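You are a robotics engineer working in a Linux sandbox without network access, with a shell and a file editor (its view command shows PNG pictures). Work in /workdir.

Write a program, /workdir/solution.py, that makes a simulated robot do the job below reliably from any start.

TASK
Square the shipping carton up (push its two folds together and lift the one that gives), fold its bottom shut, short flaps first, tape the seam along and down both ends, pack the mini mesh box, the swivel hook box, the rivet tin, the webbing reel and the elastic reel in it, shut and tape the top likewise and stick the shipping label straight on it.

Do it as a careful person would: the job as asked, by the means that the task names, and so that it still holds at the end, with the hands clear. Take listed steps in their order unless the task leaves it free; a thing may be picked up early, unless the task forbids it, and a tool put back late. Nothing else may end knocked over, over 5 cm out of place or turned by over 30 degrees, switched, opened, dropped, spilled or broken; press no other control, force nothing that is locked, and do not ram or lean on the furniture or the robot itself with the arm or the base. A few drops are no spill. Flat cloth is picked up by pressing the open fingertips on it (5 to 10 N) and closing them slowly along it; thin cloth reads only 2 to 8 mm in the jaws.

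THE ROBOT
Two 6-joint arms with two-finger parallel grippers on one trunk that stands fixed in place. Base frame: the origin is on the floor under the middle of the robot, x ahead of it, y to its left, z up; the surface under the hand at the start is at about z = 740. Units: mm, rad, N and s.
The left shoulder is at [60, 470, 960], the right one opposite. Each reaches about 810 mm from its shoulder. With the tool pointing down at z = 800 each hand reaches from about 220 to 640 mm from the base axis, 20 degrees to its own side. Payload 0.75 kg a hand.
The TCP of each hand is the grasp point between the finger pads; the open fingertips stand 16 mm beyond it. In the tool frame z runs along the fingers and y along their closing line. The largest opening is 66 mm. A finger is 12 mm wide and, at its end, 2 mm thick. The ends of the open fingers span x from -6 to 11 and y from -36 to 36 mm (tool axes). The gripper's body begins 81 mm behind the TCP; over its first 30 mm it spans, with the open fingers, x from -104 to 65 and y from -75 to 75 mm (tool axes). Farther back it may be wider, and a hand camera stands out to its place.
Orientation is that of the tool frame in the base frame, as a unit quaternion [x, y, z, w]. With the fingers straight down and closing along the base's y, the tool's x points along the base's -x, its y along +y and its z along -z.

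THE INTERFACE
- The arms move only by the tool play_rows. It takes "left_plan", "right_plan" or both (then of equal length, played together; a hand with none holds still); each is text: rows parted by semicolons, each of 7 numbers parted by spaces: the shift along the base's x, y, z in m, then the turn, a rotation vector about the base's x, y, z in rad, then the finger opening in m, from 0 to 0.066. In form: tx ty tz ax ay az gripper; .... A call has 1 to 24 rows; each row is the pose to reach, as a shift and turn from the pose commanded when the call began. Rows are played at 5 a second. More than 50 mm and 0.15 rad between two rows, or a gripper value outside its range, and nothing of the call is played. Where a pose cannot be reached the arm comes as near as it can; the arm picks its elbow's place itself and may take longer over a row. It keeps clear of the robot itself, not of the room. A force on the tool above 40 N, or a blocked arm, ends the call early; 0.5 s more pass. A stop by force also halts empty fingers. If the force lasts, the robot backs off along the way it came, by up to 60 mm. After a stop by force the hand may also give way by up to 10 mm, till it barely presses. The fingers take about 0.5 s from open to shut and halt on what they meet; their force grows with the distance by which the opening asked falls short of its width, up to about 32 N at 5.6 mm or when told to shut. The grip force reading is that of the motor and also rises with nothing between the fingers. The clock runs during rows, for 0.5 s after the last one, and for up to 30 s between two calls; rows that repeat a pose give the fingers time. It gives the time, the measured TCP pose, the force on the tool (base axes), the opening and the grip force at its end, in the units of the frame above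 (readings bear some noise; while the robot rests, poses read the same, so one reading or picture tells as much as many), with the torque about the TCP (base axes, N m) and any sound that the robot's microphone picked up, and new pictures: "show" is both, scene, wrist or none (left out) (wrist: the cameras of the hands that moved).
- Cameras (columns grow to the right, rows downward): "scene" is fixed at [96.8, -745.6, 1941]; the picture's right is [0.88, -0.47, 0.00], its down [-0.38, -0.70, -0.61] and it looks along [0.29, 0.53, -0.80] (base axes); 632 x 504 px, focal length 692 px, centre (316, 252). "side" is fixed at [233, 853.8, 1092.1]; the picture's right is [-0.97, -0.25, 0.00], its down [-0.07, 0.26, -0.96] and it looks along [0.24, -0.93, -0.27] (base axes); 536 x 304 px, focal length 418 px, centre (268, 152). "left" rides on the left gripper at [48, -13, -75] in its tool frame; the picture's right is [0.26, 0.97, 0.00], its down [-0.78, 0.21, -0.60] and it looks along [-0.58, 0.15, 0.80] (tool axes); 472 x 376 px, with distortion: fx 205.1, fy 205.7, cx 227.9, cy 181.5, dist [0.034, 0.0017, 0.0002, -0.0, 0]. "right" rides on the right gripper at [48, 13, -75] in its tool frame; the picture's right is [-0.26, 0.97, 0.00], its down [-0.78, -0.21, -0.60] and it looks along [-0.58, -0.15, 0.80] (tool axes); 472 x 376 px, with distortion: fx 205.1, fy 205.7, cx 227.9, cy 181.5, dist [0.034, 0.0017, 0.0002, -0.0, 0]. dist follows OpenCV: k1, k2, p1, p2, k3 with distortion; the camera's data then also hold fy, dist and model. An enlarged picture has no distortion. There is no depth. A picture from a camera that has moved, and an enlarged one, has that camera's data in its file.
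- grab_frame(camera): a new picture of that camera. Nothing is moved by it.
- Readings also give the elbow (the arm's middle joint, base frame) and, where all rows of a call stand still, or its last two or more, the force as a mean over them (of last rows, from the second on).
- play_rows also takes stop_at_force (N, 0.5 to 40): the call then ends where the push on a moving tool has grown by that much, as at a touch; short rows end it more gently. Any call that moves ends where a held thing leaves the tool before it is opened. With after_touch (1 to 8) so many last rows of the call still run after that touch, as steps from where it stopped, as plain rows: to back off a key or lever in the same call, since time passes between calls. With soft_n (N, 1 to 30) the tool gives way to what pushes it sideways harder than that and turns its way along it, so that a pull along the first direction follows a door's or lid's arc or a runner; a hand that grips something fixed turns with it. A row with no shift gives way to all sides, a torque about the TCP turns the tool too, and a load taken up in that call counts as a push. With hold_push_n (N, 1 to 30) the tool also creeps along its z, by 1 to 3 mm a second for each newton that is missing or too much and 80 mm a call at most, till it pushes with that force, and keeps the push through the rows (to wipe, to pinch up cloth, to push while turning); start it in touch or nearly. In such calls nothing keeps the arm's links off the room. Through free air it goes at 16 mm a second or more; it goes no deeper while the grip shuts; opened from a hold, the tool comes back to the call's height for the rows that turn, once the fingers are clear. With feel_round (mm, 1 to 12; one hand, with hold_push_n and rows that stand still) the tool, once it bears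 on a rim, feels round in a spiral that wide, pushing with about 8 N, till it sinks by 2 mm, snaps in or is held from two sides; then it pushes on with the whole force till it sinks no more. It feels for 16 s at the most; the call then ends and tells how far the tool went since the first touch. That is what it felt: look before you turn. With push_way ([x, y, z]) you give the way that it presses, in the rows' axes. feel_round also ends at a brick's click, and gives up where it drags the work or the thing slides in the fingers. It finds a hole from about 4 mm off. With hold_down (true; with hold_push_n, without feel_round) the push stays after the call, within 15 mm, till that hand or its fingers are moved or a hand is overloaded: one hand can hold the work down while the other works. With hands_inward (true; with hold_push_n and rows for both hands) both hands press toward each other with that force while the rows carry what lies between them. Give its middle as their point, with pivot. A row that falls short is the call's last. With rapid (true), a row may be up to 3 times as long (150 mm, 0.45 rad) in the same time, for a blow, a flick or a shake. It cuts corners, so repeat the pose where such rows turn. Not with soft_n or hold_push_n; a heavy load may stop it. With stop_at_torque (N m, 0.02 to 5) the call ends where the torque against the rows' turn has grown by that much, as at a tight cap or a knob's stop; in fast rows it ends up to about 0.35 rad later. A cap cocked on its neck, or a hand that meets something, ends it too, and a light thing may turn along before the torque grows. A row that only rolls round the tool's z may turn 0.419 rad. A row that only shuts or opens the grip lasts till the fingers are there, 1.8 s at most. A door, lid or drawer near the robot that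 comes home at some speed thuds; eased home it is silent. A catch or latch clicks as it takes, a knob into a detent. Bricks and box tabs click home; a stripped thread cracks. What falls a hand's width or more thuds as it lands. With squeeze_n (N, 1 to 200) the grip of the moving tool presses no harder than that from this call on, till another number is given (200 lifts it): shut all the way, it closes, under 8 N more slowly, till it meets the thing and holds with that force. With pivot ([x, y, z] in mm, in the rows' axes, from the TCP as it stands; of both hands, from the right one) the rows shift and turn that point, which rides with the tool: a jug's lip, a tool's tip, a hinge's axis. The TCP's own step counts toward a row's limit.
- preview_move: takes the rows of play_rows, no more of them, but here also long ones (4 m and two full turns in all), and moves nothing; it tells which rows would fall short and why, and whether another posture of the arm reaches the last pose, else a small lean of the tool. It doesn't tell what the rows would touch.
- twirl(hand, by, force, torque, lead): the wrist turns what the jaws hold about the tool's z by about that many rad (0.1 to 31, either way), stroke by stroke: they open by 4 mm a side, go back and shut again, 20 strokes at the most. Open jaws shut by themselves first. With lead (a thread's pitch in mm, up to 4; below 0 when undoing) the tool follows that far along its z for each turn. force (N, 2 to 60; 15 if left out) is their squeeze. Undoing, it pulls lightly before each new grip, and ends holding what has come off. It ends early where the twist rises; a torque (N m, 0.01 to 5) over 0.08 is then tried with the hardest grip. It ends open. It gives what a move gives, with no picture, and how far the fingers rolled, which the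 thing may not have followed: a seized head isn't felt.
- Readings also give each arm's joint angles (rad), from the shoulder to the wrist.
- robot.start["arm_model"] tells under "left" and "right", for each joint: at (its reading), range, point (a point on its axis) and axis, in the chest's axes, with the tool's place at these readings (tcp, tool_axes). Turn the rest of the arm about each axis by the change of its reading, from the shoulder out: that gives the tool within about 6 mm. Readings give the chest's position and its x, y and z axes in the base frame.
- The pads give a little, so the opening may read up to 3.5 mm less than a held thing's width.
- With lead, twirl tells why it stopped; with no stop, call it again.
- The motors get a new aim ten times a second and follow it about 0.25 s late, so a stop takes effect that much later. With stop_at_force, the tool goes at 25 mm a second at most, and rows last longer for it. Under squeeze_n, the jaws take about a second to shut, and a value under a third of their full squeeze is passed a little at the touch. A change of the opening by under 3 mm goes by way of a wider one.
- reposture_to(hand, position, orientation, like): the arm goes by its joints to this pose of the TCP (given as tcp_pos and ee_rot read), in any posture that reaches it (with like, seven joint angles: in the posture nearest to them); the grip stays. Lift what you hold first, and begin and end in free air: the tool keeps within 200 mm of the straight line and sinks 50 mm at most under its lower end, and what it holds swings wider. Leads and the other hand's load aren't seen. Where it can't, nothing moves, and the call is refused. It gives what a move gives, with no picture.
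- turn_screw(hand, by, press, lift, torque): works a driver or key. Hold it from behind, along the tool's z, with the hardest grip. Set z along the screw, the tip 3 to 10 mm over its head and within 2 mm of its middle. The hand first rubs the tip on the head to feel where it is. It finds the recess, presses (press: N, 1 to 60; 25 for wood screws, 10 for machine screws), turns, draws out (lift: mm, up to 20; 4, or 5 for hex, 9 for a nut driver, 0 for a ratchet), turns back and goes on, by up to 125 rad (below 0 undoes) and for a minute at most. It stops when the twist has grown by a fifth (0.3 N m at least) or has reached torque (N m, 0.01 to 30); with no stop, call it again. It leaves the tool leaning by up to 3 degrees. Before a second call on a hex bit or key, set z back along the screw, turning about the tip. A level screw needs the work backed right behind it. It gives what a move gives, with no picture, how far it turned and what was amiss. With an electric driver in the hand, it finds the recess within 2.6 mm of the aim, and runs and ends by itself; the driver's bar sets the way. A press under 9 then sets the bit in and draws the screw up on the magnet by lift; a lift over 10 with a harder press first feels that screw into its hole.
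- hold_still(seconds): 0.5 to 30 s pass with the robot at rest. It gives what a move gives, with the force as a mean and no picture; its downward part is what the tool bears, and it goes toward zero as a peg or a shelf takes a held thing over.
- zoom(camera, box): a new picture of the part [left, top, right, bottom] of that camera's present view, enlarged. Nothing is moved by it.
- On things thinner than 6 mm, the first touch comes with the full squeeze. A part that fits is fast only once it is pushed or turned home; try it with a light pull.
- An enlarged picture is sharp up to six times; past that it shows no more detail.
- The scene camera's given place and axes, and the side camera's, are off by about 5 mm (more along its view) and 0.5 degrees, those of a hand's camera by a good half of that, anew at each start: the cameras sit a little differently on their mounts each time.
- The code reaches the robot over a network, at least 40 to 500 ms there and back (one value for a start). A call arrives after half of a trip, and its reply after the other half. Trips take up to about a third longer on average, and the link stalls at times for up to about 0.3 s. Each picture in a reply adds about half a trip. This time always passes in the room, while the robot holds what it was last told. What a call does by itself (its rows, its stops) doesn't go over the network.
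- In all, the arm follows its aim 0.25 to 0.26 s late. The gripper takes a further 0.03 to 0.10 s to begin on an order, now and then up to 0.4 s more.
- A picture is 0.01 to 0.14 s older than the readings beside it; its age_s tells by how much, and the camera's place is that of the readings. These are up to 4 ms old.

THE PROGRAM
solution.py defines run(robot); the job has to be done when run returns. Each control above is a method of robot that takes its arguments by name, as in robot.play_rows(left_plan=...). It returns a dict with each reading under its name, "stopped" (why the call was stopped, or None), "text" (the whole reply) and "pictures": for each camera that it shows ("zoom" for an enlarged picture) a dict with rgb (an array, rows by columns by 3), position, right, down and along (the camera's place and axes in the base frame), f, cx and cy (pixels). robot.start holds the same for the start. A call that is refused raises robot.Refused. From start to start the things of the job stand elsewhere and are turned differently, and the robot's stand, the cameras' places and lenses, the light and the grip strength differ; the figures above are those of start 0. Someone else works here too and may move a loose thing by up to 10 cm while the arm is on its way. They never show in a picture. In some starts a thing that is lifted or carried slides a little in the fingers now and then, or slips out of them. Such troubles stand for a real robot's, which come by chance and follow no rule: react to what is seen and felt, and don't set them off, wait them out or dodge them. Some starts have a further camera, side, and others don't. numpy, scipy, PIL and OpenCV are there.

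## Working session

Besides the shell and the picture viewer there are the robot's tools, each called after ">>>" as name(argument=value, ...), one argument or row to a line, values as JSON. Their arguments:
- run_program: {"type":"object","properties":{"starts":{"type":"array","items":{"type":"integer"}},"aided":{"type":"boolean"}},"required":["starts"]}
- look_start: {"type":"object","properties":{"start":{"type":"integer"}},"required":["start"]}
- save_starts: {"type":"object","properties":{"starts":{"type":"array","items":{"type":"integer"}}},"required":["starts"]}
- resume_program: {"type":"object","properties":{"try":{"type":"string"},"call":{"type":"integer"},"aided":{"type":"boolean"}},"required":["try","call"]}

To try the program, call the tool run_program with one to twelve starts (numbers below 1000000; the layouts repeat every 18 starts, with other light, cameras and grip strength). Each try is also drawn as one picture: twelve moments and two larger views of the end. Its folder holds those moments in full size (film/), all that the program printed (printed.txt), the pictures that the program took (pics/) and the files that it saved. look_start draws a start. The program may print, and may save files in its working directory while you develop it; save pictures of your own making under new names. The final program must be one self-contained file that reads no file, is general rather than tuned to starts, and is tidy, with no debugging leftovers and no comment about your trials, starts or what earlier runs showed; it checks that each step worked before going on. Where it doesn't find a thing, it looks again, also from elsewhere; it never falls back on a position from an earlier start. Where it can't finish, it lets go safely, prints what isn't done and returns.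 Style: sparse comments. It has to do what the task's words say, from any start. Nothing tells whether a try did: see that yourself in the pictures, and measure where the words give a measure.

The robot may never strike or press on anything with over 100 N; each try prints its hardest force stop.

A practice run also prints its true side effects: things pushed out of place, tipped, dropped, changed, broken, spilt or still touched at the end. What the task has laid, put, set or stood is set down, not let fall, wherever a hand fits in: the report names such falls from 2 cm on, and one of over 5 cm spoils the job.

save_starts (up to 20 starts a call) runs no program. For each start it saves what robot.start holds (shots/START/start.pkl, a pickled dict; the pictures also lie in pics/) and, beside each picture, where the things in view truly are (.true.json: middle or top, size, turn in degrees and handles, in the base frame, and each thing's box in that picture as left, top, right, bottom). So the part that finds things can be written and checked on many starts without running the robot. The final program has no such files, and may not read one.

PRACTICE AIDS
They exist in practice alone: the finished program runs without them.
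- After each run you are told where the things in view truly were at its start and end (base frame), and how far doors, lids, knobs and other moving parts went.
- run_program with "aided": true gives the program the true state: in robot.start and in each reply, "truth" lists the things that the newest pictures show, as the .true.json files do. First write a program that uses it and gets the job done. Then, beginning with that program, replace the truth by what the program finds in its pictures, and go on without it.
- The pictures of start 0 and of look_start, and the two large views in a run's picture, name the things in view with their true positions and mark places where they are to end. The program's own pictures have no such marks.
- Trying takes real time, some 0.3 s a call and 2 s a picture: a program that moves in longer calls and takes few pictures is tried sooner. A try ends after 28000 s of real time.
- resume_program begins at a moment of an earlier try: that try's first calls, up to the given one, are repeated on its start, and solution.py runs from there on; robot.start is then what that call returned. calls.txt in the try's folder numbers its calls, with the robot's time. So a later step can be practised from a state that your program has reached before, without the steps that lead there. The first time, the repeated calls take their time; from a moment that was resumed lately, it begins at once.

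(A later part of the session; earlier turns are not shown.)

>>> run_program(
  starts=[132,133,134,135,136,137,138,139,140,141,142,143],
  aided=true,
)

```text
start 132: the program ran to its end; ended at 1390 s after 776 calls; force stops 0; side effects: none; picture: runs/103_start132/film.png
truly, at the start (base frame, mm): shipping carton middle [405.0, 79.0, 742.0], turned -94.0 degrees; mini mesh box middle [650.0, 349.0, 762.0], turned -87.0 degrees; shipping carton inside top [360.0, 82.0, 828.0], turned -94.0 degrees; swivel hook box middle [563.0, 389.0, 757.0], turned -87.0 degrees; rivet tin middle [569.0, 288.0, 756.0], turned -87.0 degrees; webbing reel middle [476.0, 389.0, 759.0], turned -87.0 degrees; elastic reel middle [482.0, 290.0, 765.0], turned -87.0 degrees; shipping label middle [689.0, -343.0, 815.0], turned -91.0 degrees; shipping carton back wall middle [393.0, -90.0, 752.0], turned to 178.0 degrees (shut 90.0, open 0.0); shipping carton back bottom flap middle [299.0, -84.0, 752.0], turned to 0.0 degrees (shut 90.0, open 0.0); shipping carton front bottom flap middle [311.0, 86.0, 742.0], turned to 0.0 degrees (shut 90.0, open 0.0); shipping carton left bottom flap middle [317.0, 120.0, 749.0], turned to 0.0 degrees (shut 90.0, open 0.0); shipping carton left wall middle [407.0, 114.0, 749.0], turned to 2.0 degrees (shut 90.0, open 0.0); shipping carton back top flap middle [487.0, -97.0, 752.0], turned to 0.0 degrees (shut 90.0, open 0.0); shipping carton front top flap middle [498.0, 73.0, 742.0], turned to 0.0 degrees (shut 90.0, open 0.0); shipping carton left top flap middle [497.0, 108.0, 749.0], turned to 0.0 degrees (shut 90.0, open 0.0)
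truly, at the end (base frame, mm): shipping carton middle [307.0, -78.0, 792.0], turned 146.0 degrees; mini mesh box middle [356.0, -6.0, 761.0], turned -124.0 degrees; shipping carton inside top [355.0, -6.0, 748.0], turned 146.0 degrees; swivel hook box middle [281.0, 23.0, 760.0], turned -120.0 degrees; rivet tin middle [417.0, -59.0, 759.0], turned 167.0 degrees; webbing reel middle [339.0, -27.0, 794.0], turned 145.0 degrees; elastic reel middle [376.0, 14.0, 800.0], turned 167.0 degrees; shipping label middle [329.0, -39.0, 845.0], turned 56.0 degrees; blue tape gun middle [423.0, -311.0, 769.0], turned -6.0 degrees; shipping carton front top flap middle [331.0, -43.0, 843.0], turned to 90.2 degrees (shut 90.0, open 0.0); shipping carton left top flap middle [419.0, -50.0, 839.0], turned to 89.9 degrees (shut 90.0, open 0.0); picking tray middle [566.0, 350.0, 746.0], turned -86.0 degrees; shipping carton right top flap middle [289.0, 38.0, 839.0], turned to 89.9 degrees (shut 90.0, open 0.0); shipping carton back top flap middle [377.0, 31.0, 843.0], turned to 90.1 degrees (shut 90.0, open 0.0); shipping carton back wall middle [401.0, 67.0, 792.0], turned to 90.8 degrees (shut 90.0, open 0.0); shipping carton left wall middle [455.0, -73.0, 792.0], turned to 89.2 degrees (shut 90.0, open 0.0)
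truly, parts that move: shipping carton back wall turns from 90 (shut) to 0 (open) degrees: 178 at the start, 45 to 178 on the way, 90.8 at the end; shipping carton back bottom flap turns from 90 (shut) to 0 (open) degrees: 0 at the start, -1.4 to 90.3 on the way, 90 at the end; shipping carton front bottom flap turns from 90 (shut) to 0 (open) degrees: 0 at the start, -1.7 to 90.3 on the way, 90 at the end; shipping carton left bottom flap turns from 90 (shut) to 0 (open) degrees: 0 at the start, 0 to 146.6 on the way, 89.7 at the end; shipping carton left wall turns from 90 (shut) to 0 (open) degrees: 2 at the start, 2 to 135 on the way, 89.2 at the end; shipping carton back top flap turns from 90 (shut) to 0 (open) degrees: 0 at the start, -77.6 to 90.3 on the way, 90.1 at the end; shipping carton front top flap turns from 90 (shut) to 0 (open) degrees: 0 at the start, -76.2 to 90.3 on the way, 90.2 at the end; shipping carton left top flap turns from 90 (shut) to 0 (open) degrees: 0 at the start, 0 to 141.3 on the way, 89.9 at the end

start 133: the program ran to its end; ended at 1311 s after 720 calls; force stops 0; side effects: none; picture: runs/103_start133/film.png
truly, at the start (base frame, mm): shipping carton middle [479.0, 42.0, 742.0], turned -102.0 degrees; mini mesh box middle [376.0, 383.0, 762.0], turned 80.0 degrees; shipping carton inside top [435.0, 52.0, 828.0], turned -102.0 degrees; swivel hook box middle [452.0, 324.0, 757.0], turned 80.0 degrees; rivet tin middle [470.0, 424.0, 756.0], turned 80.0 degrees; webbing reel middle [536.0, 303.0, 759.0], turned 80.0 degrees; elastic reel middle [554.0, 402.0, 765.0], turned 80.0 degrees; shipping label middle [716.0, -348.0, 815.0], turned -89.0 degrees; shipping carton back bottom flap middle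 [351.0, -104.0, 752.0], turned to 0.0 degrees (shut 90.0, open 0.0); shipping carton right bottom flap middle [347.0, -139.0, 745.0], turned to -0.0 degrees (shut 90.0, open 0.0); shipping carton front bottom flap middle [387.0, 62.0, 742.0], turned to 0.0 degrees (shut 90.0, open 0.0); picking tray middle [464.0, 367.0, 746.0], turned 80.0 degrees; shipping carton left bottom flap middle [398.0, 96.0, 749.0], turned to 0.0 degrees (shut 90.0, open 0.0); shipping carton back wall middle [443.0, -124.0, 752.0], turned to 178.0 degrees (shut 90.0, open 0.0); shipping carton right wall middle [435.0, -158.0, 745.0], turned to 2.0 degrees (shut 90.0, open 0.0); shipping carton left wall middle [486.0, 77.0, 749.0], turned to 2.0 degrees (shut 90.0, open 0.0)
truly, at the end (base frame, mm): shipping carton middle [298.0, -74.0, 792.0], turned 146.0 degrees; mini mesh box middle [344.0, -2.0, 761.0], turned 54.0 degrees; shipping carton inside top [347.0, -2.0, 748.0], turned 146.0 degrees; swivel hook box middle [274.0, 29.0, 760.0], turned 60.0 degrees; rivet tin middle [410.0, -56.0, 759.0], turned -31.0 degrees; webbing reel middle [331.0, -27.0, 794.0], turned -36.0 degrees; elastic reel middle [366.0, 20.0, 800.0], turned -36.0 degrees; shipping label middle [321.0, -37.0, 845.0], turned 56.0 degrees; blue tape gun middle [469.0, -353.0, 769.0], turned -5.0 degrees; picking tray middle [464.0, 367.0, 746.0], turned 80.0 degrees; shipping carton left top flap middle [411.0, -46.0, 839.0], turned to 89.9 degrees (shut 90.0, open 0.0); shipping carton front top flap middle [322.0, -38.0, 843.0], turned to 90.2 degrees (shut 90.0, open 0.0); shipping carton back top flap middle [370.0, 35.0, 843.0], turned to 90.1 degrees (shut 90.0, open 0.0); shipping carton right top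 flap middle [282.0, 43.0, 839.0], turned to 89.9 degrees (shut 90.0, open 0.0); shipping carton back wall middle [395.0, 71.0, 792.0], turned to 90.6 degrees (shut 90.0, open 0.0); shipping carton left wall middle [447.0, -70.0, 792.0], turned to 89.4 degrees (shut 90.0, open 0.0)
truly, parts that move: shipping carton back bottom flap turns from 90 (shut) to 0 (open) degrees: 0 at the start, -1.4 to 90.3 on the way, 90 at the end; shipping carton right bottom flap turns from 90 (shut) to 0 (open) degrees: -0 at the start, -0 to 144 on the way, 89.7 at the end; shipping carton front bottom flap turns from 90 (shut) to 0 (open) degrees: 0 at the start, -1.4 to 90.3 on the way, 90 at the end; shipping carton left bottom flap turns from 90 (shut) to 0 (open) degrees: 0 at the start, 0 to 146.2 on the way, 89.7 at the end; shipping carton back wall turns from 90 (shut) to 0 (open) degrees: 178 at the start, 45 to 178 on the way, 90.6 at the end; shipping carton right wall turns from 90 (shut) to 0 (open) degrees: 2 at the start, 2 to 135 on the way, 89.4 at the end; shipping carton left wall turns from 90 (shut) to 0 (open) degrees: 2 at the start, 2 to 135 on the way, 89.4 at the end; shipping carton left top flap turns from 90 (shut) to 0 (open) degrees: 0 at the start, 0 to 141.3 on the way, 89.9 at the end

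start 134: the program ran to its end; ended at 1537 s after 872 calls; force stops 0; side effects: none; picture: runs/103_start134/film.png
truly, at the start (base frame, mm): mini mesh box middle [483.0, 398.0, 762.0], turned 93.0 degrees; shipping carton inside top [413.0, 149.0, 828.0], turned -118.0 degrees; swivel hook box middle [570.0, 357.0, 757.0], turned 93.0 degrees; rivet tin middle [565.0, 459.0, 756.0], turned 93.0 degrees; webbing reel middle [658.0, 357.0, 759.0], turned 93.0 degrees; elastic reel middle [653.0, 457.0, 765.0], turned 93.0 degrees; shipping label middle [644.0, -300.0, 815.0], turned -93.0 degrees; shipping carton back wall middle [371.0, -22.0, 752.0], turned to 178.0 degrees (shut 90.0, open 0.0); shipping carton back bottom flap middle [288.0, 23.0, 752.0], turned to 0.0 degrees (shut 90.0, open 0.0); shipping carton back top flap middle [453.0, -66.0, 752.0], turned to 0.0 degrees (shut 90.0, open 0.0); shipping carton front bottom flap middle [369.0, 173.0, 742.0], turned to 0.0 degrees (shut 90.0, open 0.0); shipping carton left wall middle [469.0, 159.0, 749.0], turned to 2.0 degrees (shut 90.0, open 0.0); shipping carton left bottom flap middle [390.0, 202.0, 749.0], turned to 0.0 degrees (shut 90.0, open 0.0); shipping carton front top flap middle [534.0, 83.0, 742.0], turned to 0.0 degrees (shut 90.0, open 0.0); shipping carton left top flap middle [548.0, 116.0, 749.0], turned to 0.0 degrees (shut 90.0, open 0.0); picking tray middle [573.0, 403.0, 746.0], turned 93.0 degrees
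truly, at the end (base frame, mm): shipping carton middle [307.0, -73.0, 792.0], turned 147.0 degrees; mini mesh box middle [355.0, 0.0, 761.0], turned 57.0 degrees; shipping carton inside top [355.0, -1.0, 748.0], turned 147.0 degrees; swivel hook box middle [273.0, 34.0, 760.0], turned 61.0 degrees; rivet tin middle [416.0, -54.0, 759.0], turned -29.0 degrees; elastic reel middle [369.0, 22.0, 800.0], turned -37.0 degrees; shipping label middle [330.0, -33.0, 845.0], turned 57.0 degrees; blue tape gun middle [392.0, -286.0, 769.0], turned 38.0 degrees; shipping carton back top flap middle [377.0, 37.0, 843.0], turned to 90.1 degrees (shut 90.0, open 0.0); shipping carton right top flap middle [289.0, 44.0, 839.0], turned to 89.9 degrees (shut 90.0, open 0.0); shipping carton back wall middle [401.0, 73.0, 792.0], turned to 90.8 degrees (shut 90.0, open 0.0); shipping carton front top flap middle [331.0, -37.0, 843.0], turned to 90.2 degrees (shut 90.0, open 0.0); picking tray middle [573.0, 406.0, 746.0], turned 93.0 degrees; shipping carton left top flap middle [419.0, -44.0, 839.0], turned to 89.9 degrees (shut 90.0, open 0.0); shipping carton left wall middle [456.0, -67.0, 792.0], turned to 89.2 degrees (shut 90.0, open 0.0); label feeder middle [670.0, -301.0, 777.0], turned -94.0 degrees
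truly, parts that move: shipping carton back wall turns from 90 (shut) to 0 (open) degrees: 178 at the start, 45 to 178 on the way, 90.8 at the end; shipping carton back bottom flap turns from 90 (shut) to 0 (open) degrees: 0 at the start, -1.5 to 90.3 on the way, 90 at the end; shipping carton back top flap turns from 90 (shut) to 0 (open) degrees: 0 at the start, -75.9 to 90.3 on the way, 90.1 at the end; shipping carton front bottom flap turns from 90 (shut) to 0 (open) degrees: 0 at the start, -1.2 to 90.3 on the way, 90 at the end; shipping carton left wall turns from 90 (shut) to 0 (open) degrees: 2 at the start, 2 to 135 on the way, 89.2 at the end; shipping carton left bottom flap turns from 90 (shut) to 0 (open) degrees: 0 at the start, 0 to 145.6 on the way, 89.7 at the end; shipping carton front top flap turns from 90 (shut) to 0 (open) degrees: 0 at the start, -75.8 to 90.3 on the way, 90.2 at the end; shipping carton left top flap turns from 90 (shut) to 0 (open) degrees: 0 at the start, 0 to 141.3 on the way, 89.9 at the end

start 135: the program ran to its end; ended at 1702 s after 885 calls; force stops 0; side effects: none; picture: runs/103_start135/film.png
truly, at the start (base frame, mm): shipping carton middle [473.0, 58.0, 742.0], turned -86.0 degrees; mini mesh box middle [523.0, 319.0, 762.0], turned -92.0 degrees; shipping carton inside top [428.0, 55.0, 828.0], turned -86.0 degrees; swivel hook box middle [440.0, 368.0, 757.0], turned -92.0 degrees; rivet tin middle [436.0, 266.0, 756.0], turned -92.0 degrees; webbing reel middle [354.0, 376.0, 759.0], turned -92.0 degrees; elastic reel middle [349.0, 276.0, 765.0], turned -92.0 degrees; shipping label middle [671.0, -377.0, 815.0], turned -62.0 degrees; shipping carton back bottom flap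 middle [391.0, -118.0, 752.0], turned to 0.0 degrees (shut 90.0, open 0.0); shipping carton front bottom flap middle [379.0, 52.0, 742.0], turned to 0.0 degrees (shut 90.0, open 0.0); shipping carton left bottom flap middle [380.0, 87.0, 749.0], turned to 0.0 degrees (shut 90.0, open 0.0); shipping carton right bottom flap middle [397.0, -153.0, 745.0], turned to -0.0 degrees (shut 90.0, open 0.0); picking tray middle [433.0, 323.0, 746.0], turned -92.0 degrees; shipping carton back wall middle [484.0, -111.0, 752.0], turned to 178.0 degrees (shut 90.0, open 0.0); shipping carton left wall middle [470.0, 93.0, 749.0], turned to 2.0 degrees (shut 90.0, open 0.0); shipping carton left top flap middle [560.0, 100.0, 749.0], turned to 0.0 degrees (shut 90.0, open 0.0)
truly, at the end (base frame, mm): shipping carton middle [308.0, -78.0, 792.0], turned 146.0 degrees; mini mesh box middle [357.0, -9.0, 761.0], turned -125.0 degrees; shipping carton inside top [356.0, -6.0, 748.0], turned 146.0 degrees; swivel hook box middle [279.0, 30.0, 760.0], turned 60.0 degrees; rivet tin middle [419.0, -61.0, 759.0], turned 168.0 degrees; webbing reel middle [339.0, -33.0, 794.0], turned 145.0 degrees; elastic reel middle [374.0, 19.0, 800.0], turned 168.0 degrees; shipping label middle [329.0, -38.0, 845.0], turned 56.0 degrees; blue tape gun middle [432.0, -315.0, 769.0], turned 12.0 degrees; picking tray middle [436.0, 324.0, 746.0], turned -92.0 degrees; shipping carton right top flap middle [290.0, 39.0, 839.0], turned to 89.9 degrees (shut 90.0, open 0.0); shipping carton back top flap middle [378.0, 32.0, 843.0], turned to 90.1 degrees (shut 90.0, open 0.0); shipping carton back wall middle [402.0, 68.0, 792.0], turned to 90.8 degrees (shut 90.0, open 0.0); shipping carton front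 top flap middle [332.0, -42.0, 843.0], turned to 90.2 degrees (shut 90.0, open 0.0); shipping carton left top flap middle [420.0, -49.0, 839.0], turned to 89.9 degrees (shut 90.0, open 0.0); shipping carton right wall middle [254.0, 63.0, 792.0], turned to 89.2 degrees (shut 90.0, open 0.0)
truly, parts that move: shipping carton back bottom flap turns from 90 (shut) to 0 (open) degrees: 0 at the start, -1.4 to 90.3 on the way, 90 at the end; shipping carton front bottom flap turns from 90 (shut) to 0 (open) degrees: 0 at the start, -0.9 to 90.3 on the way, 90 at the end; shipping carton left bottom flap turns from 90 (shut) to 0 (open) degrees: 0 at the start, 0 to 146 on the way, 89.7 at the end; shipping carton right bottom flap turns from 90 (shut) to 0 (open) degrees: -0 at the start, -0 to 143.8 on the way, 89.7 at the end; shipping carton back wall turns from 90 (shut) to 0 (open) degrees: 178 at the start, 45 to 178 on the way, 90.8 at the end; shipping carton left wall turns from 90 (shut) to 0 (open) degrees: 2 at the start, 2 to 135.1 on the way, 89.2 at the end; shipping carton left top flap turns from 90 (shut) to 0 (open) degrees: 0 at the start, 0 to 141.3 on the way, 89.9 at the end; shipping carton front top flap turns from 90 (shut) to 0 (open) degrees: 0 at the start, -77.1 to 90.3 on the way, 90.2 at the end

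start 136: the program ran to its end; ended at 2415 s after 1171 calls; force stops 0; side effects: none; picture: runs/103_start136/film.png
truly, at the start (base frame, mm): shipping carton middle [385.0, 102.0, 742.0], turned -102.0 degrees; mini mesh box middle [605.0, 254.0, 762.0], turned 180.0 degrees; shipping carton inside top [341.0, 111.0, 828.0], turned -102.0 degrees; swivel hook box middle [650.0, 339.0, 757.0], turned 180.0 degrees; rivet tin middle [548.0, 339.0, 756.0], turned 180.0 degrees; webbing reel middle [655.0, 426.0, 759.0], turned 180.0 degrees; elastic reel middle [555.0, 426.0, 765.0], turned 180.0 degrees; shipping label middle [607.0, -333.0, 815.0], turned -76.0 degrees; shipping carton back wall middle [349.0, -64.0, 752.0], turned to 178.0 degrees (shut 90.0, open 0.0); shipping carton right wall middle [342.0, -99.0, 745.0], turned to 2.0 degrees (shut 90.0, open 0.0); shipping carton back bottom flap middle [258.0, -45.0, 752.0], turned to 0.0 degrees (shut 90.0, open 0.0); shipping carton back top flap middle [441.0, -84.0, 752.0], turned to 0.0 degrees (shut 90.0, open 0.0); shipping carton right bottom flap middle [254.0, -80.0, 745.0], turned to -0.0 degrees (shut 90.0, open 0.0); shipping carton front bottom flap middle [293.0, 122.0, 742.0], turned to 0.0 degrees (shut 90.0, open 0.0); shipping carton left wall middle [392.0, 136.0, 749.0], turned to 2.0 degrees (shut 90.0, open 0.0); shipping carton front top flap middle [477.0, 82.0, 742.0], turned to 0.0 degrees (shut 90.0, open 0.0)
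truly, at the end (base frame, mm): shipping carton middle [306.0, -77.0, 792.0], turned 146.0 degrees; mini mesh box middle [356.0, -5.0, 761.0], turned 55.0 degrees; shipping carton inside top [355.0, -5.0, 748.0], turned 146.0 degrees; swivel hook box middle [278.0, 31.0, 760.0], turned 59.0 degrees; rivet tin middle [422.0, -54.0, 759.0], turned 59.0 degrees; webbing reel middle [337.0, -29.0, 794.0], turned 54.0 degrees; elastic reel middle [374.0, 18.0, 800.0], turned 54.0 degrees; shipping label middle [328.0, -40.0, 845.0], turned 56.0 degrees; blue tape gun middle [358.0, -301.0, 769.0], turned -19.0 degrees; shipping carton front top flap middle [331.0, -41.0, 843.0], turned to 90.2 degrees (shut 90.0, open 0.0); shipping carton back top flap middle [378.0, 32.0, 843.0], turned to 90.1 degrees (shut 90.0, open 0.0); shipping carton right top flap middle [290.0, 40.0, 839.0], turned to 89.9 degrees (shut 90.0, open 0.0); shipping carton left top flap middle [419.0, -49.0, 839.0], turned to 89.9 degrees (shut 90.0, open 0.0); shipping carton back wall middle [402.0, 68.0, 792.0], turned to 90.8 degrees (shut 90.0, open 0.0); shipping carton right wall middle [254.0, 64.0, 792.0], turned to 89.2 degrees (shut 90.0, open 0.0); shipping carton left wall middle [455.0, -73.0, 792.0], turned to 89.2 degrees (shut 90.0, open 0.0)
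truly, parts that move: shipping carton back wall turns from 90 (shut) to 0 (open) degrees: 178 at the start, 45 to 178 on the way, 90.8 at the end; shipping carton right wall turns from 90 (shut) to 0 (open) degrees: 2 at the start, 2 to 135 on the way, 89.2 at the end; shipping carton back bottom flap turns from 90 (shut) to 0 (open) degrees: 0 at the start, -1.5 to 90.3 on the way, 90 at the end; shipping carton back top flap turns from 90 (shut) to 0 (open) degrees: 0 at the start, -76.1 to 90.3 on the way, 90.1 at the end; shipping carton right bottom flap turns from 90 (shut) to 0 (open) degrees: -0 at the start, -0 to 143 on the way, 89.7 at the end; shipping carton front bottom flap turns from 90 (shut) to 0 (open) degrees: 0 at the start, -0.9 to 90.3 on the way, 90 at the end; shipping carton left wall turns from 90 (shut) to 0 (open) degrees: 2 at the start, 2 to 135 on the way, 89.2 at the end; shipping carton front top flap turns from 90 (shut) to 0 (open) degrees: 0 at the start, -75 to 90.3 on the way, 90.2 at the end
The tape has gaps.

start 137: the program ran to its end; ended at 1155 s after 639 calls; force stops 0; side effects: picking tray was pushed out of place; picture: runs/103_start137/film.png
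truly, at the start (base frame, mm): shipping carton middle [464.0, 30.0, 742.0], turned -93.0 degrees; mini mesh box middle [734.0, 326.0, 762.0], turned -110.0 degrees; shipping carton inside top [419.0, 32.0, 828.0], turned -93.0 degrees; swivel hook box middle [669.0, 398.0, 757.0], turned -110.0 degrees; rivet tin middle [634.0, 302.0, 756.0], turned -110.0 degrees; webbing reel middle [589.0, 432.0, 759.0], turned -110.0 degrees; elastic reel middle [555.0, 338.0, 765.0], turned -110.0 degrees; shipping label middle [672.0, -344.0, 815.0], turned -126.0 degrees; shipping carton back bottom flap middle [360.0, -134.0, 752.0], turned to 0.0 degrees (shut 90.0, open 0.0); shipping carton right bottom flap middle [362.0, -170.0, 745.0], turned to -0.0 degrees (shut 90.0, open 0.0); shipping carton front bottom flap middle [370.0, 35.0, 742.0], turned to 0.0 degrees (shut 90.0, open 0.0); shipping carton back wall middle [454.0, -140.0, 752.0], turned to 178.0 degrees (shut 90.0, open 0.0); shipping carton left bottom flap middle [376.0, 70.0, 749.0], turned to 0.0 degrees (shut 90.0, open 0.0); shipping carton left wall middle [465.0, 65.0, 749.0], turned to 2.0 degrees (shut 90.0, open 0.0); navy mesh sample middle [359.0, 705.0, 757.0]; shipping carton back top flap middle [548.0, -145.0, 752.0], turned to 0.0 degrees (shut 90.0, open 0.0)
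truly, at the end (base frame, mm): shipping carton middle [306.0, -93.0, 876.0], turned -31.0 degrees; mini mesh box middle [590.0, 398.0, 762.0], turned -109.0 degrees; shipping carton inside top [351.0, -18.0, 921.0], turned -31.0 degrees; swivel hook box middle [524.0, 467.0, 757.0], turned -109.0 degrees; rivet tin middle [492.0, 371.0, 756.0], turned -109.0 degrees; webbing reel middle [444.0, 500.0, 759.0], turned -109.0 degrees; elastic reel middle [412.0, 405.0, 765.0], turned -109.0 degrees; shipping label middle [672.0, -344.0, 815.0], turned -126.0 degrees; shipping carton front bottom flap middle [324.0, -63.0, 953.0], turned to 53.4 degrees (shut 90.0, open 0.0); shipping carton right bottom flap middle [422.0, -59.0, 924.0], turned to 88.9 degrees (shut 90.0, open 0.0); shipping carton right wall middle [458.0, -83.0, 876.0], turned to 87.8 degrees (shut 90.0, open 0.0); shipping carton back wall middle [401.0, 53.0, 876.0], turned to 92.2 degrees (shut 90.0, open 0.0); shipping carton back bottom flap middle [383.0, 23.0, 953.0], turned to 53.4 degrees (shut 90.0, open 0.0); picking tray middle [505.0, 426.0, 746.0], turned -109.0 degrees; shipping carton front top flap middle [307.0, -92.0, 783.0], turned to 1.1 degrees (shut 90.0, open 0.0); shipping carton left bottom flap middle [285.0, 19.0, 924.0], turned to 89.1 degrees (shut 90.0, open 0.0)
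truly, parts that move: shipping carton back bottom flap turns from 90 (shut) to 0 (open) degrees: 0 at the start, -1.5 to 90.3 on the way, 53.4 at the end; shipping carton right bottom flap turns from 90 (shut) to 0 (open) degrees: -0 at the start, -0 to 141.8 on the way, 88.9 at the end; shipping carton front bottom flap turns from 90 (shut) to 0 (open) degrees: 0 at the start, -1.1 to 90.3 on the way, 53.4 at the end; shipping carton back wall turns from 90 (shut) to 0 (open) degrees: 178 at the start, 45 to 178 on the way, 92.2 at the end; shipping carton left bottom flap turns from 90 (shut) to 0 (open) degrees: 0 at the start, 0 to 146.8 on the way, 89.1 at the end; shipping carton left wall turns from 90 (shut) to 0 (open) degrees: 2 at the start, 2 to 135 on the way, 87.8 at the end; shipping carton back top flap turns from 90 (shut) to 0 (open) degrees: 0 at the start, -1.4 to 1.5 on the way, 0.8 at the end; shipping carton left top flap turns from 90 (shut) to 0 (open) degrees: 0 at the start, 0 to 0 on the way, -0 at the end
Going on, though the tape gun is not back in its place.

start 138: the program ran to its end; ended at 1524 s after 881 calls; force stops 0; side effects: none; picture: runs/103_start138/film.png
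truly, at the start (base frame, mm): shipping carton middle [395.0, 143.0, 742.0], turned -76.0 degrees; mini mesh box middle [673.0, 500.0, 762.0], turned 6.0 degrees; shipping carton inside top [352.0, 132.0, 828.0], turned -76.0 degrees; swivel hook box middle [637.0, 411.0, 757.0], turned 6.0 degrees; rivet tin middle [738.0, 421.0, 756.0], turned 6.0 degrees; webbing reel middle [641.0, 324.0, 759.0], turned 6.0 degrees; elastic reel middle [740.0, 334.0, 765.0], turned 6.0 degrees; shipping label middle [640.0, -302.0, 815.0], turned -93.0 degrees; shipping carton back bottom flap middle [346.0, -44.0, 752.0], turned to 0.0 degrees (shut 90.0, open 0.0); shipping carton back wall middle [437.0, -21.0, 752.0], turned to 178.0 degrees (shut 90.0, open 0.0); shipping carton front bottom flap middle [304.0, 120.0, 742.0], turned to 0.0 degrees (shut 90.0, open 0.0); shipping carton back top flap middle [528.0, 2.0, 752.0], turned to 0.0 degrees (shut 90.0, open 0.0); shipping carton left bottom flap middle [299.0, 155.0, 749.0], turned to 0.0 degrees (shut 90.0, open 0.0); shipping carton left wall middle [386.0, 177.0, 749.0], turned to 2.0 degrees (shut 90.0, open 0.0); shipping carton front top flap middle [486.0, 166.0, 742.0], turned to 0.0 degrees (shut 90.0, open 0.0); shipping carton left top flap middle [474.0, 199.0, 749.0], turned to 0.0 degrees (shut 90.0, open 0.0)
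truly, at the end (base frame, mm): shipping carton middle [315.0, -86.0, 792.0], turned 145.0 degrees; mini mesh box middle [368.0, -8.0, 761.0], turned -126.0 degrees; shipping carton inside top [365.0, -15.0, 748.0], turned 145.0 degrees; swivel hook box middle [288.0, 23.0, 760.0], turned -119.0 degrees; rivet tin middle [428.0, -67.0, 759.0], turned -123.0 degrees; webbing reel middle [348.0, -40.0, 794.0], turned -101.0 degrees; elastic reel middle [383.0, 17.0, 800.0], turned -102.0 degrees; shipping label middle [343.0, -49.0, 845.0], turned 55.0 degrees; blue tape gun middle [410.0, -301.0, 769.0], turned -1.0 degrees; shipping carton front top flap middle [340.0, -51.0, 843.0], turned to 90.1 degrees (shut 90.0, open 0.0); shipping carton left top flap middle [429.0, -60.0, 839.0], turned to 89.8 degrees (shut 90.0, open 0.0); shipping carton left wall middle [464.0, -84.0, 792.0], turned to 89.2 degrees (shut 90.0, open 0.0); shipping carton right top flap middle [301.0, 31.0, 839.0], turned to 89.8 degrees (shut 90.0, open 0.0); shipping carton back top flap middle [389.0, 22.0, 843.0], turned to 90.1 degrees (shut 90.0, open 0.0); shipping carton back wall middle [414.0, 57.0, 792.0], turned to 90.8 degrees (shut 90.0, open 0.0); shipping carton right wall middle [265.0, 56.0, 792.0], turned to 89.2 degrees (shut 90.0, open 0.0)
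truly, parts that move: shipping carton back bottom flap turns from 90 (shut) to 0 (open) degrees: 0 at the start, -1.5 to 90.3 on the way, 90 at the end; shipping carton back wall turns from 90 (shut) to 0 (open) degrees: 178 at the start, 45 to 178 on the way, 90.8 at the end; shipping carton front bottom flap turns from 90 (shut) to 0 (open) degrees: 0 at the start, -1.2 to 90.3 on the way, 90 at the end; shipping carton back top flap turns from 90 (shut) to 0 (open) degrees: 0 at the start, -73.6 to 90.3 on the way, 90.1 at the end; shipping carton left bottom flap turns from 90 (shut) to 0 (open) degrees: 0 at the start, 0 to 146.6 on the way, 89.7 at the end; shipping carton left wall turns from 90 (shut) to 0 (open) degrees: 2 at the start, 2 to 135 on the way, 89.2 at the end; shipping carton front top flap turns from 90 (shut) to 0 (open) degrees: 0 at the start, -75 to 90.3 on the way, 90.1 at the end; shipping carton left top flap turns from 90 (shut) to 0 (open) degrees: 0 at the start, 0 to 141.3 on the way, 89.8 at the end

start 139: the program ran to its end; ended at 1292 s after 776 calls; force stops 0; side effects: none; picture: runs/103_start139/film.png
truly, at the start (base frame, mm): shipping carton middle [465.0, 38.0, 742.0], turned -100.0 degrees; mini mesh box middle [406.0, 343.0, 762.0], turned 97.0 degrees; shipping carton inside top [421.0, 46.0, 828.0], turned -100.0 degrees; swivel hook box middle [496.0, 309.0, 757.0], turned 97.0 degrees; rivet tin middle [484.0, 410.0, 756.0], turned 97.0 degrees; webbing reel middle [583.0, 314.0, 759.0], turned 97.0 degrees; elastic reel middle [571.0, 413.0, 765.0], turned 97.0 degrees; shipping label middle [672.0, -316.0, 815.0], turned -122.0 degrees; shipping carton back bottom flap middle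 [342.0, -112.0, 752.0], turned to 0.0 degrees (shut 90.0, open 0.0); shipping carton right bottom flap middle [340.0, -147.0, 745.0], turned to -0.0 degrees (shut 90.0, open 0.0); shipping carton back wall middle [435.0, -129.0, 752.0], turned to 178.0 degrees (shut 90.0, open 0.0); shipping carton front bottom flap middle [373.0, 55.0, 742.0], turned to 0.0 degrees (shut 90.0, open 0.0); shipping carton left bottom flap middle [383.0, 89.0, 749.0], turned to 0.0 degrees (shut 90.0, open 0.0); shipping carton left wall middle [471.0, 73.0, 749.0], turned to 2.0 degrees (shut 90.0, open 0.0); shipping carton back top flap middle [527.0, -146.0, 752.0], turned to 0.0 degrees (shut 90.0, open 0.0); picking tray middle [496.0, 354.0, 746.0], turned 97.0 degrees
truly, at the end (base frame, mm): shipping carton middle [299.0, -73.0, 792.0], turned 145.0 degrees; mini mesh box middle [351.0, -1.0, 761.0], turned 54.0 degrees; shipping carton inside top [349.0, -2.0, 748.0], turned 145.0 degrees; swivel hook box middle [273.0, 33.0, 760.0], turned 59.0 degrees; rivet tin middle [414.0, -55.0, 759.0], turned -12.0 degrees; webbing reel middle [331.0, -29.0, 794.0], turned -11.0 degrees; elastic reel middle [366.0, 21.0, 800.0], turned -36.0 degrees; shipping label middle [326.0, -35.0, 845.0], turned 55.0 degrees; blue tape gun middle [430.0, -380.0, 769.0], turned -6.0 degrees; picking tray middle [495.0, 355.0, 746.0], turned 97.0 degrees; shipping carton left top flap middle [413.0, -47.0, 839.0], turned to 89.9 degrees (shut 90.0, open 0.0); shipping carton front top flap middle [324.0, -38.0, 843.0], turned to 90.2 degrees (shut 90.0, open 0.0); shipping carton right top flap middle [284.0, 44.0, 839.0], turned to 89.9 degrees (shut 90.0, open 0.0); shipping carton left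 wall middle [448.0, -71.0, 792.0], turned to 89.2 degrees (shut 90.0, open 0.0); shipping carton back top flap middle [372.0, 35.0, 843.0], turned to 90.1 degrees (shut 90.0, open 0.0); shipping carton back wall middle [397.0, 71.0, 792.0], turned to 90.8 degrees (shut 90.0, open 0.0)
truly, parts that move: shipping carton back bottom flap turns from 90 (shut) to 0 (open) degrees: 0 at the start, -1.4 to 90.3 on the way, 90 at the end; shipping carton right bottom flap turns from 90 (shut) to 0 (open) degrees: -0 at the start, -0 to 140.5 on the way, 89.7 at the end; shipping carton back wall turns from 90 (shut) to 0 (open) degrees: 178 at the start, 45 to 178 on the way, 90.8 at the end; shipping carton front bottom flap turns from 90 (shut) to 0 (open) degrees: 0 at the start, -1.1 to 90.3 on the way, 90 at the end; shipping carton left bottom flap turns from 90 (shut) to 0 (open) degrees: 0 at the start, 0 to 146.1 on the way, 89.7 at the end; shipping carton left wall turns from 90 (shut) to 0 (open) degrees: 2 at the start, 2 to 135 on the way, 89.2 at the end; shipping carton back top flap turns from 90 (shut) to 0 (open) degrees: 0 at the start, -75.9 to 90.3 on the way, 90.1 at the end; shipping carton left top flap turns from 90 (shut) to 0 (open) degrees: 0 at the start, 0 to 141.3 on the way, 89.9 at the end

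start 140: the program ran to its end; ended at 1444 s after 822 calls; force stops 0; side effects: none; picture: runs/103_start140/film.png
truly, at the start (base frame, mm): shipping carton middle [484.0, 63.0, 742.0], turned -95.0 degrees; mini mesh box middle [679.0, 328.0, 762.0], turned -102.0 degrees; shipping carton inside top [440.0, 67.0, 828.0], turned -95.0 degrees; swivel hook box middle [606.0, 390.0, 757.0], turned -102.0 degrees; rivet tin middle [584.0, 290.0, 756.0], turned -102.0 degrees; webbing reel middle [522.0, 414.0, 759.0], turned -102.0 degrees; elastic reel middle [501.0, 316.0, 765.0], turned -102.0 degrees; shipping label middle [672.0, -373.0, 815.0], turned -72.0 degrees; navy mesh sample middle [359.0, 705.0, 757.0]; shipping carton back bottom flap middle [376.0, -98.0, 752.0], turned to 0.0 degrees (shut 90.0, open 0.0); shipping carton front bottom flap middle [391.0, 72.0, 742.0], turned to 0.0 degrees (shut 90.0, open 0.0); shipping carton back wall middle [469.0, -106.0, 752.0], turned to 178.0 degrees (shut 90.0, open 0.0); shipping carton left bottom flap middle [398.0, 106.0, 749.0], turned to 0.0 degrees (shut 90.0, open 0.0); shipping carton left wall middle [488.0, 98.0, 749.0], turned to 2.0 degrees (shut 90.0, open 0.0); blue tape gun middle [440.0, -308.0, 769.0], turned 21.0 degrees; shipping carton back top flap middle [563.0, -114.0, 752.0], turned to 0.0 degrees (shut 90.0, open 0.0)
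truly, at the end (base frame, mm): shipping carton middle [316.0, -72.0, 792.0], turned 146.0 degrees; mini mesh box middle [365.0, -4.0, 761.0], turned 55.0 degrees; shipping carton inside top [364.0, 0.0, 748.0], turned 146.0 degrees; swivel hook box middle [289.0, 38.0, 760.0], turned 60.0 degrees; rivet tin middle [429.0, -58.0, 759.0], turned 142.0 degrees; webbing reel middle [349.0, -25.0, 794.0], turned 122.0 degrees; elastic reel middle [382.0, 22.0, 800.0], turned 145.0 degrees; shipping label middle [337.0, -33.0, 845.0], turned 56.0 degrees; blue tape gun middle [446.0, -321.0, 769.0], turned 9.0 degrees; shipping carton right top flap middle [298.0, 45.0, 839.0], turned to 89.9 degrees (shut 90.0, open 0.0); shipping carton back top flap middle [387.0, 38.0, 843.0], turned to 90.1 degrees (shut 90.0, open 0.0); shipping carton back wall middle [411.0, 73.0, 792.0], turned to 90.8 degrees (shut 90.0, open 0.0); shipping carton front top flap middle [340.0, -36.0, 843.0], turned to 90.2 degrees (shut 90.0, open 0.0); shipping carton left top flap middle [428.0, -43.0, 839.0], turned to 89.9 degrees (shut 90.0, open 0.0); picking tray middle [594.0, 350.0, 746.0], turned -102.0 degrees; shipping carton left wall middle [464.0, -67.0, 792.0], turned to 89.2 degrees (shut 90.0, open 0.0)
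truly, parts that move: shipping carton back bottom flap turns from 90 (shut) to 0 (open) degrees: 0 at the start, -1.4 to 90.3 on the way, 90 at the end; shipping carton front bottom flap turns from 90 (shut) to 0 (open) degrees: 0 at the start, -1.4 to 90.3 on the way, 90 at the end; shipping carton back wall turns from 90 (shut) to 0 (open) degrees: 178 at the start, 45 to 178 on the way, 90.8 at the end; shipping carton left bottom flap turns from 90 (shut) to 0 (open) degrees: 0 at the start, 0 to 147.9 on the way, 89.7 at the end; shipping carton left wall turns from 90 (shut) to 0 (open) degrees: 2 at the start, 2 to 135 on the way, 89.2 at the end; shipping carton back top flap turns from 90 (shut) to 0 (open) degrees: 0 at the start, -76.5 to 90.3 on the way, 90.1 at the end; shipping carton left top flap turns from 90 (shut) to 0 (open) degrees: 0 at the start, 0 to 141.3 on the way, 89.9 at the end; shipping carton front top flap turns from 90 (shut) to 0 (open) degrees: 0 at the start, -75.8 to 90.3 on the way, 90.2 at the end

start 141: the program ran to its end; ended at 1826 s after 883 calls; force stops 0; side effects: none; picture: runs/103_start141/film.png
truly, at the start (base frame, mm): shipping carton middle [453.0, 130.0, 742.0], turned -98.0 degrees; mini mesh box middle [563.0, 517.0, 762.0], turned 0.0 degrees; shipping carton inside top [409.0, 136.0, 828.0], turned -98.0 degrees; swivel hook box middle [518.0, 432.0, 757.0], turned 0.0 degrees; rivet tin middle [620.0, 432.0, 756.0], turned 0.0 degrees; webbing reel middle [513.0, 345.0, 759.0], turned 0.0 degrees; elastic reel middle [613.0, 345.0, 765.0], turned 0.0 degrees; shipping label middle [696.0, -312.0, 815.0], turned -97.0 degrees; shipping carton back bottom flap middle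 [338.0, -26.0, 752.0], turned to 0.0 degrees (shut 90.0, open 0.0); shipping carton right bottom flap middle [337.0, -61.0, 745.0], turned to -0.0 degrees (shut 90.0, open 0.0); shipping carton back wall middle [431.0, -38.0, 752.0], turned to 178.0 degrees (shut 90.0, open 0.0); shipping carton right wall middle [426.0, -73.0, 745.0], turned to 2.0 degrees (shut 90.0, open 0.0); shipping carton front bottom flap middle [360.0, 143.0, 742.0], turned to 0.0 degrees (shut 90.0, open 0.0); shipping carton back top flap middle [524.0, -51.0, 752.0], turned to 0.0 degrees (shut 90.0, open 0.0); shipping carton left bottom flap middle [369.0, 177.0, 749.0], turned to 0.0 degrees (shut 90.0, open 0.0); shipping carton left wall middle [458.0, 165.0, 749.0], turned to 2.0 degrees (shut 90.0, open 0.0)
truly, at the end (base frame, mm): shipping carton middle [308.0, -69.0, 792.0], turned 145.0 degrees; mini mesh box middle [362.0, -1.0, 761.0], turned -125.0 degrees; shipping carton inside top [357.0, 2.0, 748.0], turned 145.0 degrees; swivel hook box middle [282.0, 44.0, 760.0], turned -121.0 degrees; rivet tin middle [421.0, -53.0, 759.0], turned -135.0 degrees; webbing reel middle [339.0, -22.0, 794.0], turned -126.0 degrees; elastic reel middle [375.0, 27.0, 800.0], turned -125.0 degrees; shipping label middle [329.0, -31.0, 845.0], turned 55.0 degrees; blue tape gun middle [406.0, -275.0, 769.0], turned 0.0 degrees; shipping carton right top flap middle [292.0, 48.0, 839.0], turned to 89.9 degrees (shut 90.0, open 0.0); shipping carton back top flap middle [381.0, 39.0, 843.0], turned to 90.1 degrees (shut 90.0, open 0.0); shipping carton left top flap middle [421.0, -42.0, 839.0], turned to 89.9 degrees (shut 90.0, open 0.0); shipping carton front top flap middle [332.0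, -33.0, 843.0], turned to 90.2 degrees (shut 90.0, open 0.0); shipping carton back wall middle [405.0, 75.0, 792.0], turned to 90.7 degrees (shut 90.0, open 0.0); picking tray middle [566.0, 430.0, 746.0], turned 0.0 degrees; shipping carton right wall middle [257.0, 73.0, 792.0], turned to 89.3 degrees (shut 90.0, open 0.0)
truly, parts that move: shipping carton back bottom flap turns from 90 (shut) to 0 (open) degrees: 0 at the start, -1.4 to 90.3 on the way, 90 at the end; shipping carton right bottom flap turns from 90 (shut) to 0 (open) degrees: -0 at the start, -0 to 142.5 on the way, 89.7 at the end; shipping carton back wall turns from 90 (shut) to 0 (open) degrees: 178 at the start, 45 to 178 on the way, 90.7 at the end; shipping carton right wall turns from 90 (shut) to 0 (open) degrees: 2 at the start, 2 to 135 on the way, 89.3 at the end; shipping carton front bottom flap turns from 90 (shut) to 0 (open) degrees: 0 at the start, -1.4 to 90.3 on the way, 90 at the end; shipping carton back top flap turns from 90 (shut) to 0 (open) degrees: 0 at the start, -75 to 90.3 on the way, 90.1 at the end; shipping carton left bottom flap turns from 90 (shut) to 0 (open) degrees: 0 at the start, 0 to 146.9 on the way, 89.7 at the end; shipping carton left wall turns from 90 (shut) to 0 (open) degrees: 2 at the start, 2 to 135 on the way, 89.3 at the end

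start 142: the program ran to its end; ended at 1666 s after 904 calls; force stops 0; side effects: none; picture: runs/103_start142/film.png
truly, at the start (base frame, mm): shipping carton middle [477.0, -42.0, 742.0], turned -83.0 degrees; mini mesh box middle [524.0, 330.0, 762.0], turned -2.0 degrees; shipping carton inside top [433.0, -47.0, 828.0], turned -83.0 degrees; swivel hook box middle [476.0, 246.0, 757.0], turned -2.0 degrees; rivet tin middle [578.0, 243.0, 756.0], turned -2.0 degrees; webbing reel middle [468.0, 160.0, 759.0], turned -2.0 degrees; elastic reel middle [568.0, 156.0, 765.0], turned -2.0 degrees; shipping label middle [709.0, -440.0, 815.0], turned -115.0 degrees; shipping carton left bottom flap middle [384.0, -18.0, 749.0], turned to 0.0 degrees (shut 90.0, open 0.0); shipping carton back bottom flap middle [405.0, -222.0, 752.0], turned to 0.0 degrees (shut 90.0, open 0.0); shipping carton front bottom flap middle [384.0, -53.0, 742.0], turned to 0.0 degrees (shut 90.0, open 0.0); shipping carton right bottom flap middle [413.0, -256.0, 745.0], turned to -0.0 degrees (shut 90.0, open 0.0); shipping carton left wall middle [473.0, -7.0, 749.0], turned to 2.0 degrees (shut 90.0, open 0.0); shipping carton back wall middle [498.0, -211.0, 752.0], turned to 178.0 degrees (shut 90.0, open 0.0); picking tray middle [521.0, 240.0, 746.0], turned -2.0 degrees; shipping carton right wall middle [502.0, -246.0, 745.0], turned to 2.0 degrees (shut 90.0, open 0.0)
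truly, at the end (base frame, mm): shipping carton middle [289.0, -64.0, 792.0], turned 145.0 degrees; mini mesh box middle [338.0, 6.0, 761.0], turned -126.0 degrees; shipping carton inside top [339.0, 7.0, 748.0], turned 145.0 degrees; swivel hook box middle [263.0, 45.0, 760.0], turned -121.0 degrees; rivet tin middle [404.0, -49.0, 759.0], turned -125.0 degrees; webbing reel middle [320.0, -17.0, 794.0], turned -104.0 degrees; elastic reel middle [354.0, 32.0, 800.0], turned -103.0 degrees; shipping label middle [315.0, -25.0, 845.0], turned 55.0 degrees; blue tape gun middle [457.0, -469.0, 769.0], turned 18.0 degrees; picking tray middle [524.0, 245.0, 746.0], turned -2.0 degrees; shipping carton back top flap middle [363.0, 44.0, 843.0], turned to 90.1 degrees (shut 90.0, open 0.0); shipping carton back wall middle [388.0, 80.0, 792.0], turned to 90.7 degrees (shut 90.0, open 0.0); shipping carton left top flap middle [403.0, -38.0, 839.0], turned to 89.9 degrees (shut 90.0, open 0.0); shipping carton front top flap middle [314.0, -28.0, 843.0], turned to 90.2 degrees (shut 90.0, open 0.0); navy mesh sample middle [359.0, 606.0, 756.0]; shipping carton left wall middle [438.0, -62.0, 792.0], turned to 89.3 degrees (shut 90.0, open 0.0)
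truly, parts that move: shipping carton left bottom flap turns from 90 (shut) to 0 (open) degrees: 0 at the start, 0 to 145.3 on the way, 89.7 at the end; shipping carton back bottom flap turns from 90 (shut) to 0 (open) degrees: 0 at the start, -1.5 to 90.3 on the way, 90 at the end; shipping carton front bottom flap turns from 90 (shut) to 0 (open) degrees: 0 at the start, -1.4 to 90.3 on the way, 90 at the end; shipping carton right bottom flap turns from 90 (shut) to 0 (open) degrees: -0 at the start, -0 to 142.9 on the way, 89.7 at the end; shipping carton left wall turns from 90 (shut) to 0 (open) degrees: 2 at the start, 2 to 135 on the way, 89.3 at the end; shipping carton back wall turns from 90 (shut) to 0 (open) degrees: 178 at the start, 45 to 178 on the way, 90.7 at the end; shipping carton right wall turns from 90 (shut) to 0 (open) degrees: 2 at the start, 2 to 135 on the way, 89.3 at the end; shipping carton left top flap turns from 90 (shut) to 0 (open) degrees: 0 at the start, 0 to 141.3 on the way, 89.9 at the end

start 143: the program ran to its end; ended at 1403 s after 757 calls; force stops 0; side effects: none; picture: runs/103_start143/film.png
truly, at the start (base frame, mm): shipping carton middle [396.0, 5.0, 742.0], turned -87.0 degrees; mini mesh box middle [341.0, 398.0, 762.0], turned 13.0 degrees; shipping carton inside top [351.0, 2.0, 828.0], turned -87.0 degrees; swivel hook box middle [316.0, 305.0, 757.0], turned 13.0 degrees; rivet tin middle [415.0, 328.0, 756.0], turned 13.0 degrees; webbing reel middle [331.0, 219.0, 759.0], turned 13.0 degrees; elastic reel middle [428.0, 241.0, 765.0], turned 13.0 degrees; shipping label middle [649.0, -408.0, 815.0], turned -82.0 degrees; shipping carton left bottom flap middle [304.0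, 35.0, 749.0], turned to 0.0 degrees (shut 90.0, open 0.0); shipping carton front bottom flap middle [302.0, 0.0, 742.0], turned to 0.0 degrees (shut 90.0, open 0.0); shipping carton left wall middle [394.0, 40.0, 749.0], turned to 2.0 degrees (shut 90.0, open 0.0); shipping carton back bottom flap middle [311.0, -170.0, 752.0], turned to 0.0 degrees (shut 90.0, open 0.0); shipping carton back wall middle [405.0, -165.0, 752.0], turned to 178.0 degrees (shut 90.0, open 0.0); shipping carton left top flap middle [484.0, 45.0, 749.0], turned to 0.0 degrees (shut 90.0, open 0.0); shipping carton front top flap middle [490.0, 10.0, 742.0], turned to 0.0 degrees (shut 90.0, open 0.0); picking tray middle [361.0, 310.0, 746.0], turned 13.0 degrees
truly, at the end (base frame, mm): shipping carton middle [303.0, -79.0, 792.0], turned 148.0 degrees; mini mesh box middle [347.0, -3.0, 761.0], turned -123.0 degrees; shipping carton inside top [349.0, -6.0, 748.0], turned 148.0 degrees; swivel hook box middle [270.0, 25.0, 760.0], turned -120.0 degrees; rivet tin middle [412.0, -59.0, 759.0], turned -100.0 degrees; webbing reel middle [334.0, -29.0, 794.0], turned -78.0 degrees; elastic reel middle [371.0, 13.0, 800.0], turned -101.0 degrees; shipping label middle [328.0, -40.0, 845.0], turned 57.0 degrees; blue tape gun middle [363.0, -340.0, 769.0], turned -26.0 degrees; picking tray middle [364.0, 316.0, 746.0], turned 13.0 degrees; shipping carton back wall middle [394.0, 69.0, 792.0], turned to 90.8 degrees (shut 90.0, open 0.0); shipping carton front top flap middle [326.0, -42.0, 843.0], turned to 90.2 degrees (shut 90.0, open 0.0); shipping carton back top flap middle [371.0, 32.0, 843.0], turned to 90.1 degrees (shut 90.0, open 0.0); shipping carton left top flap middle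 [415.0, -47.0, 839.0], turned to 89.9 degrees (shut 90.0, open 0.0); shipping carton right top flap middle [282.0, 38.0, 839.0], turned to 89.9 degrees (shut 90.0, open 0.0); shipping carton right wall middle [246.0, 60.0, 792.0], turned to 89.2 degrees (shut 90.0, open 0.0)
truly, parts that move: shipping carton left bottom flap turns from 90 (shut) to 0 (open) degrees: 0 at the start, 0 to 146.6 on the way, 89.7 at the end; shipping carton front bottom flap turns from 90 (shut) to 0 (open) degrees: 0 at the start, -1.4 to 90.3 on the way, 90 at the end; shipping carton left wall turns from 90 (shut) to 0 (open) degrees: 2 at the start, 2 to 135 on the way, 89.2 at the end; shipping carton back bottom flap turns from 90 (shut) to 0 (open) degrees: 0 at the start, -1.4 to 90.3 on the way, 90 at the end; shipping carton back wall turns from 90 (shut) to 0 (open) degrees: 178 at the start, 45 to 178 on the way, 90.8 at the end; shipping carton left top flap turns from 90 (shut) to 0 (open) degrees: 0 at the start, 0 to 141.3 on the way, 89.9 at the end; shipping carton front top flap turns from 90 (shut) to 0 (open) degrees: 0 at the start, -75.7 to 90.3 on the way, 90.2 at the end; shipping carton back top flap turns from 90 (shut) to 0 (open) degrees: 0 at the start, -76.6 to 90.3 on the way, 90.1 at the end
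```

```bash
cd /workdir && cat gl.sh lg.sh && ./gl.sh 103_start137 103_start136 2>&1 | cut -c1-220 | head -120
```

```text
#!/bin/bash
# compact gun-recovery story of runs
cd /workdir; for d in "$@"; do echo "== $d"; grep -E "DROP|SPOIL|GUN (h|d|t)|likeliest|tape|STOP|Fail|MARK (7|13) " runs/$d/log.txt | sed -E 's/\. / /g; s/\.\]/]/g; s/\[ +/[/g; s/ +/ /g; s/likeliest //; s/GUN //; s/.*SLIP ([0-9]+)[.0-9]* ([a-z_]+).*/SLIP \1 \2/; s/tape near.*\[/tape[/; s/STOP ([0-9]+).*\(array\(([^)]*)\).*/STOP \1 \2/; s/ real.*//; s/lib.py", line//g' | awk '!/ (-?0\.[0-3][0-9]|0\.4[0-2]) \[/' | cut -c1-${W:-200} | tr '\n' ';' | cut -c1-${C:-1100}; echo; done
#!/bin/bash
# lg.sh run [grep-pattern] [file]
cd /workdir; for d in runs/$1*; do echo "== $d"; grep -E "${2:-.}" $d/${3:-log}.txt | sed -E 's/\. / /g; s/\.\]/]/g; s/\[ +/[/g; s/ +/ /g' | cut -c1-${W:-400} | tail -${N:-80}; done
== 103_start137
DROP 471.3 stroke:1927 [512 -114 893];SLIP 474 stroke; roll down 0.66 [715 -182] 114; roll down 0.54 [716 -173] 113; hub up 0.48 [697 -188] 113; roll down 0.60 [713 -173] 115; roll up 0.46 [791 -408] -84; roll up 0.44 [7

== 103_start136
 hub up 1.06 [392 -297] -18; tape[0.67, 1.0, 1.0]; hub up 1.07 [392 -302] -18; tape[0.67, 1.0, 1.0]; hub up 1.06 [390 -299] -18; tape[0.67, 1.0, 1.0]; hub up 1.07 [391 -298] -18; tape[0.67, 1.0, 1.0];MARK 7 t 1334.7; hub
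```

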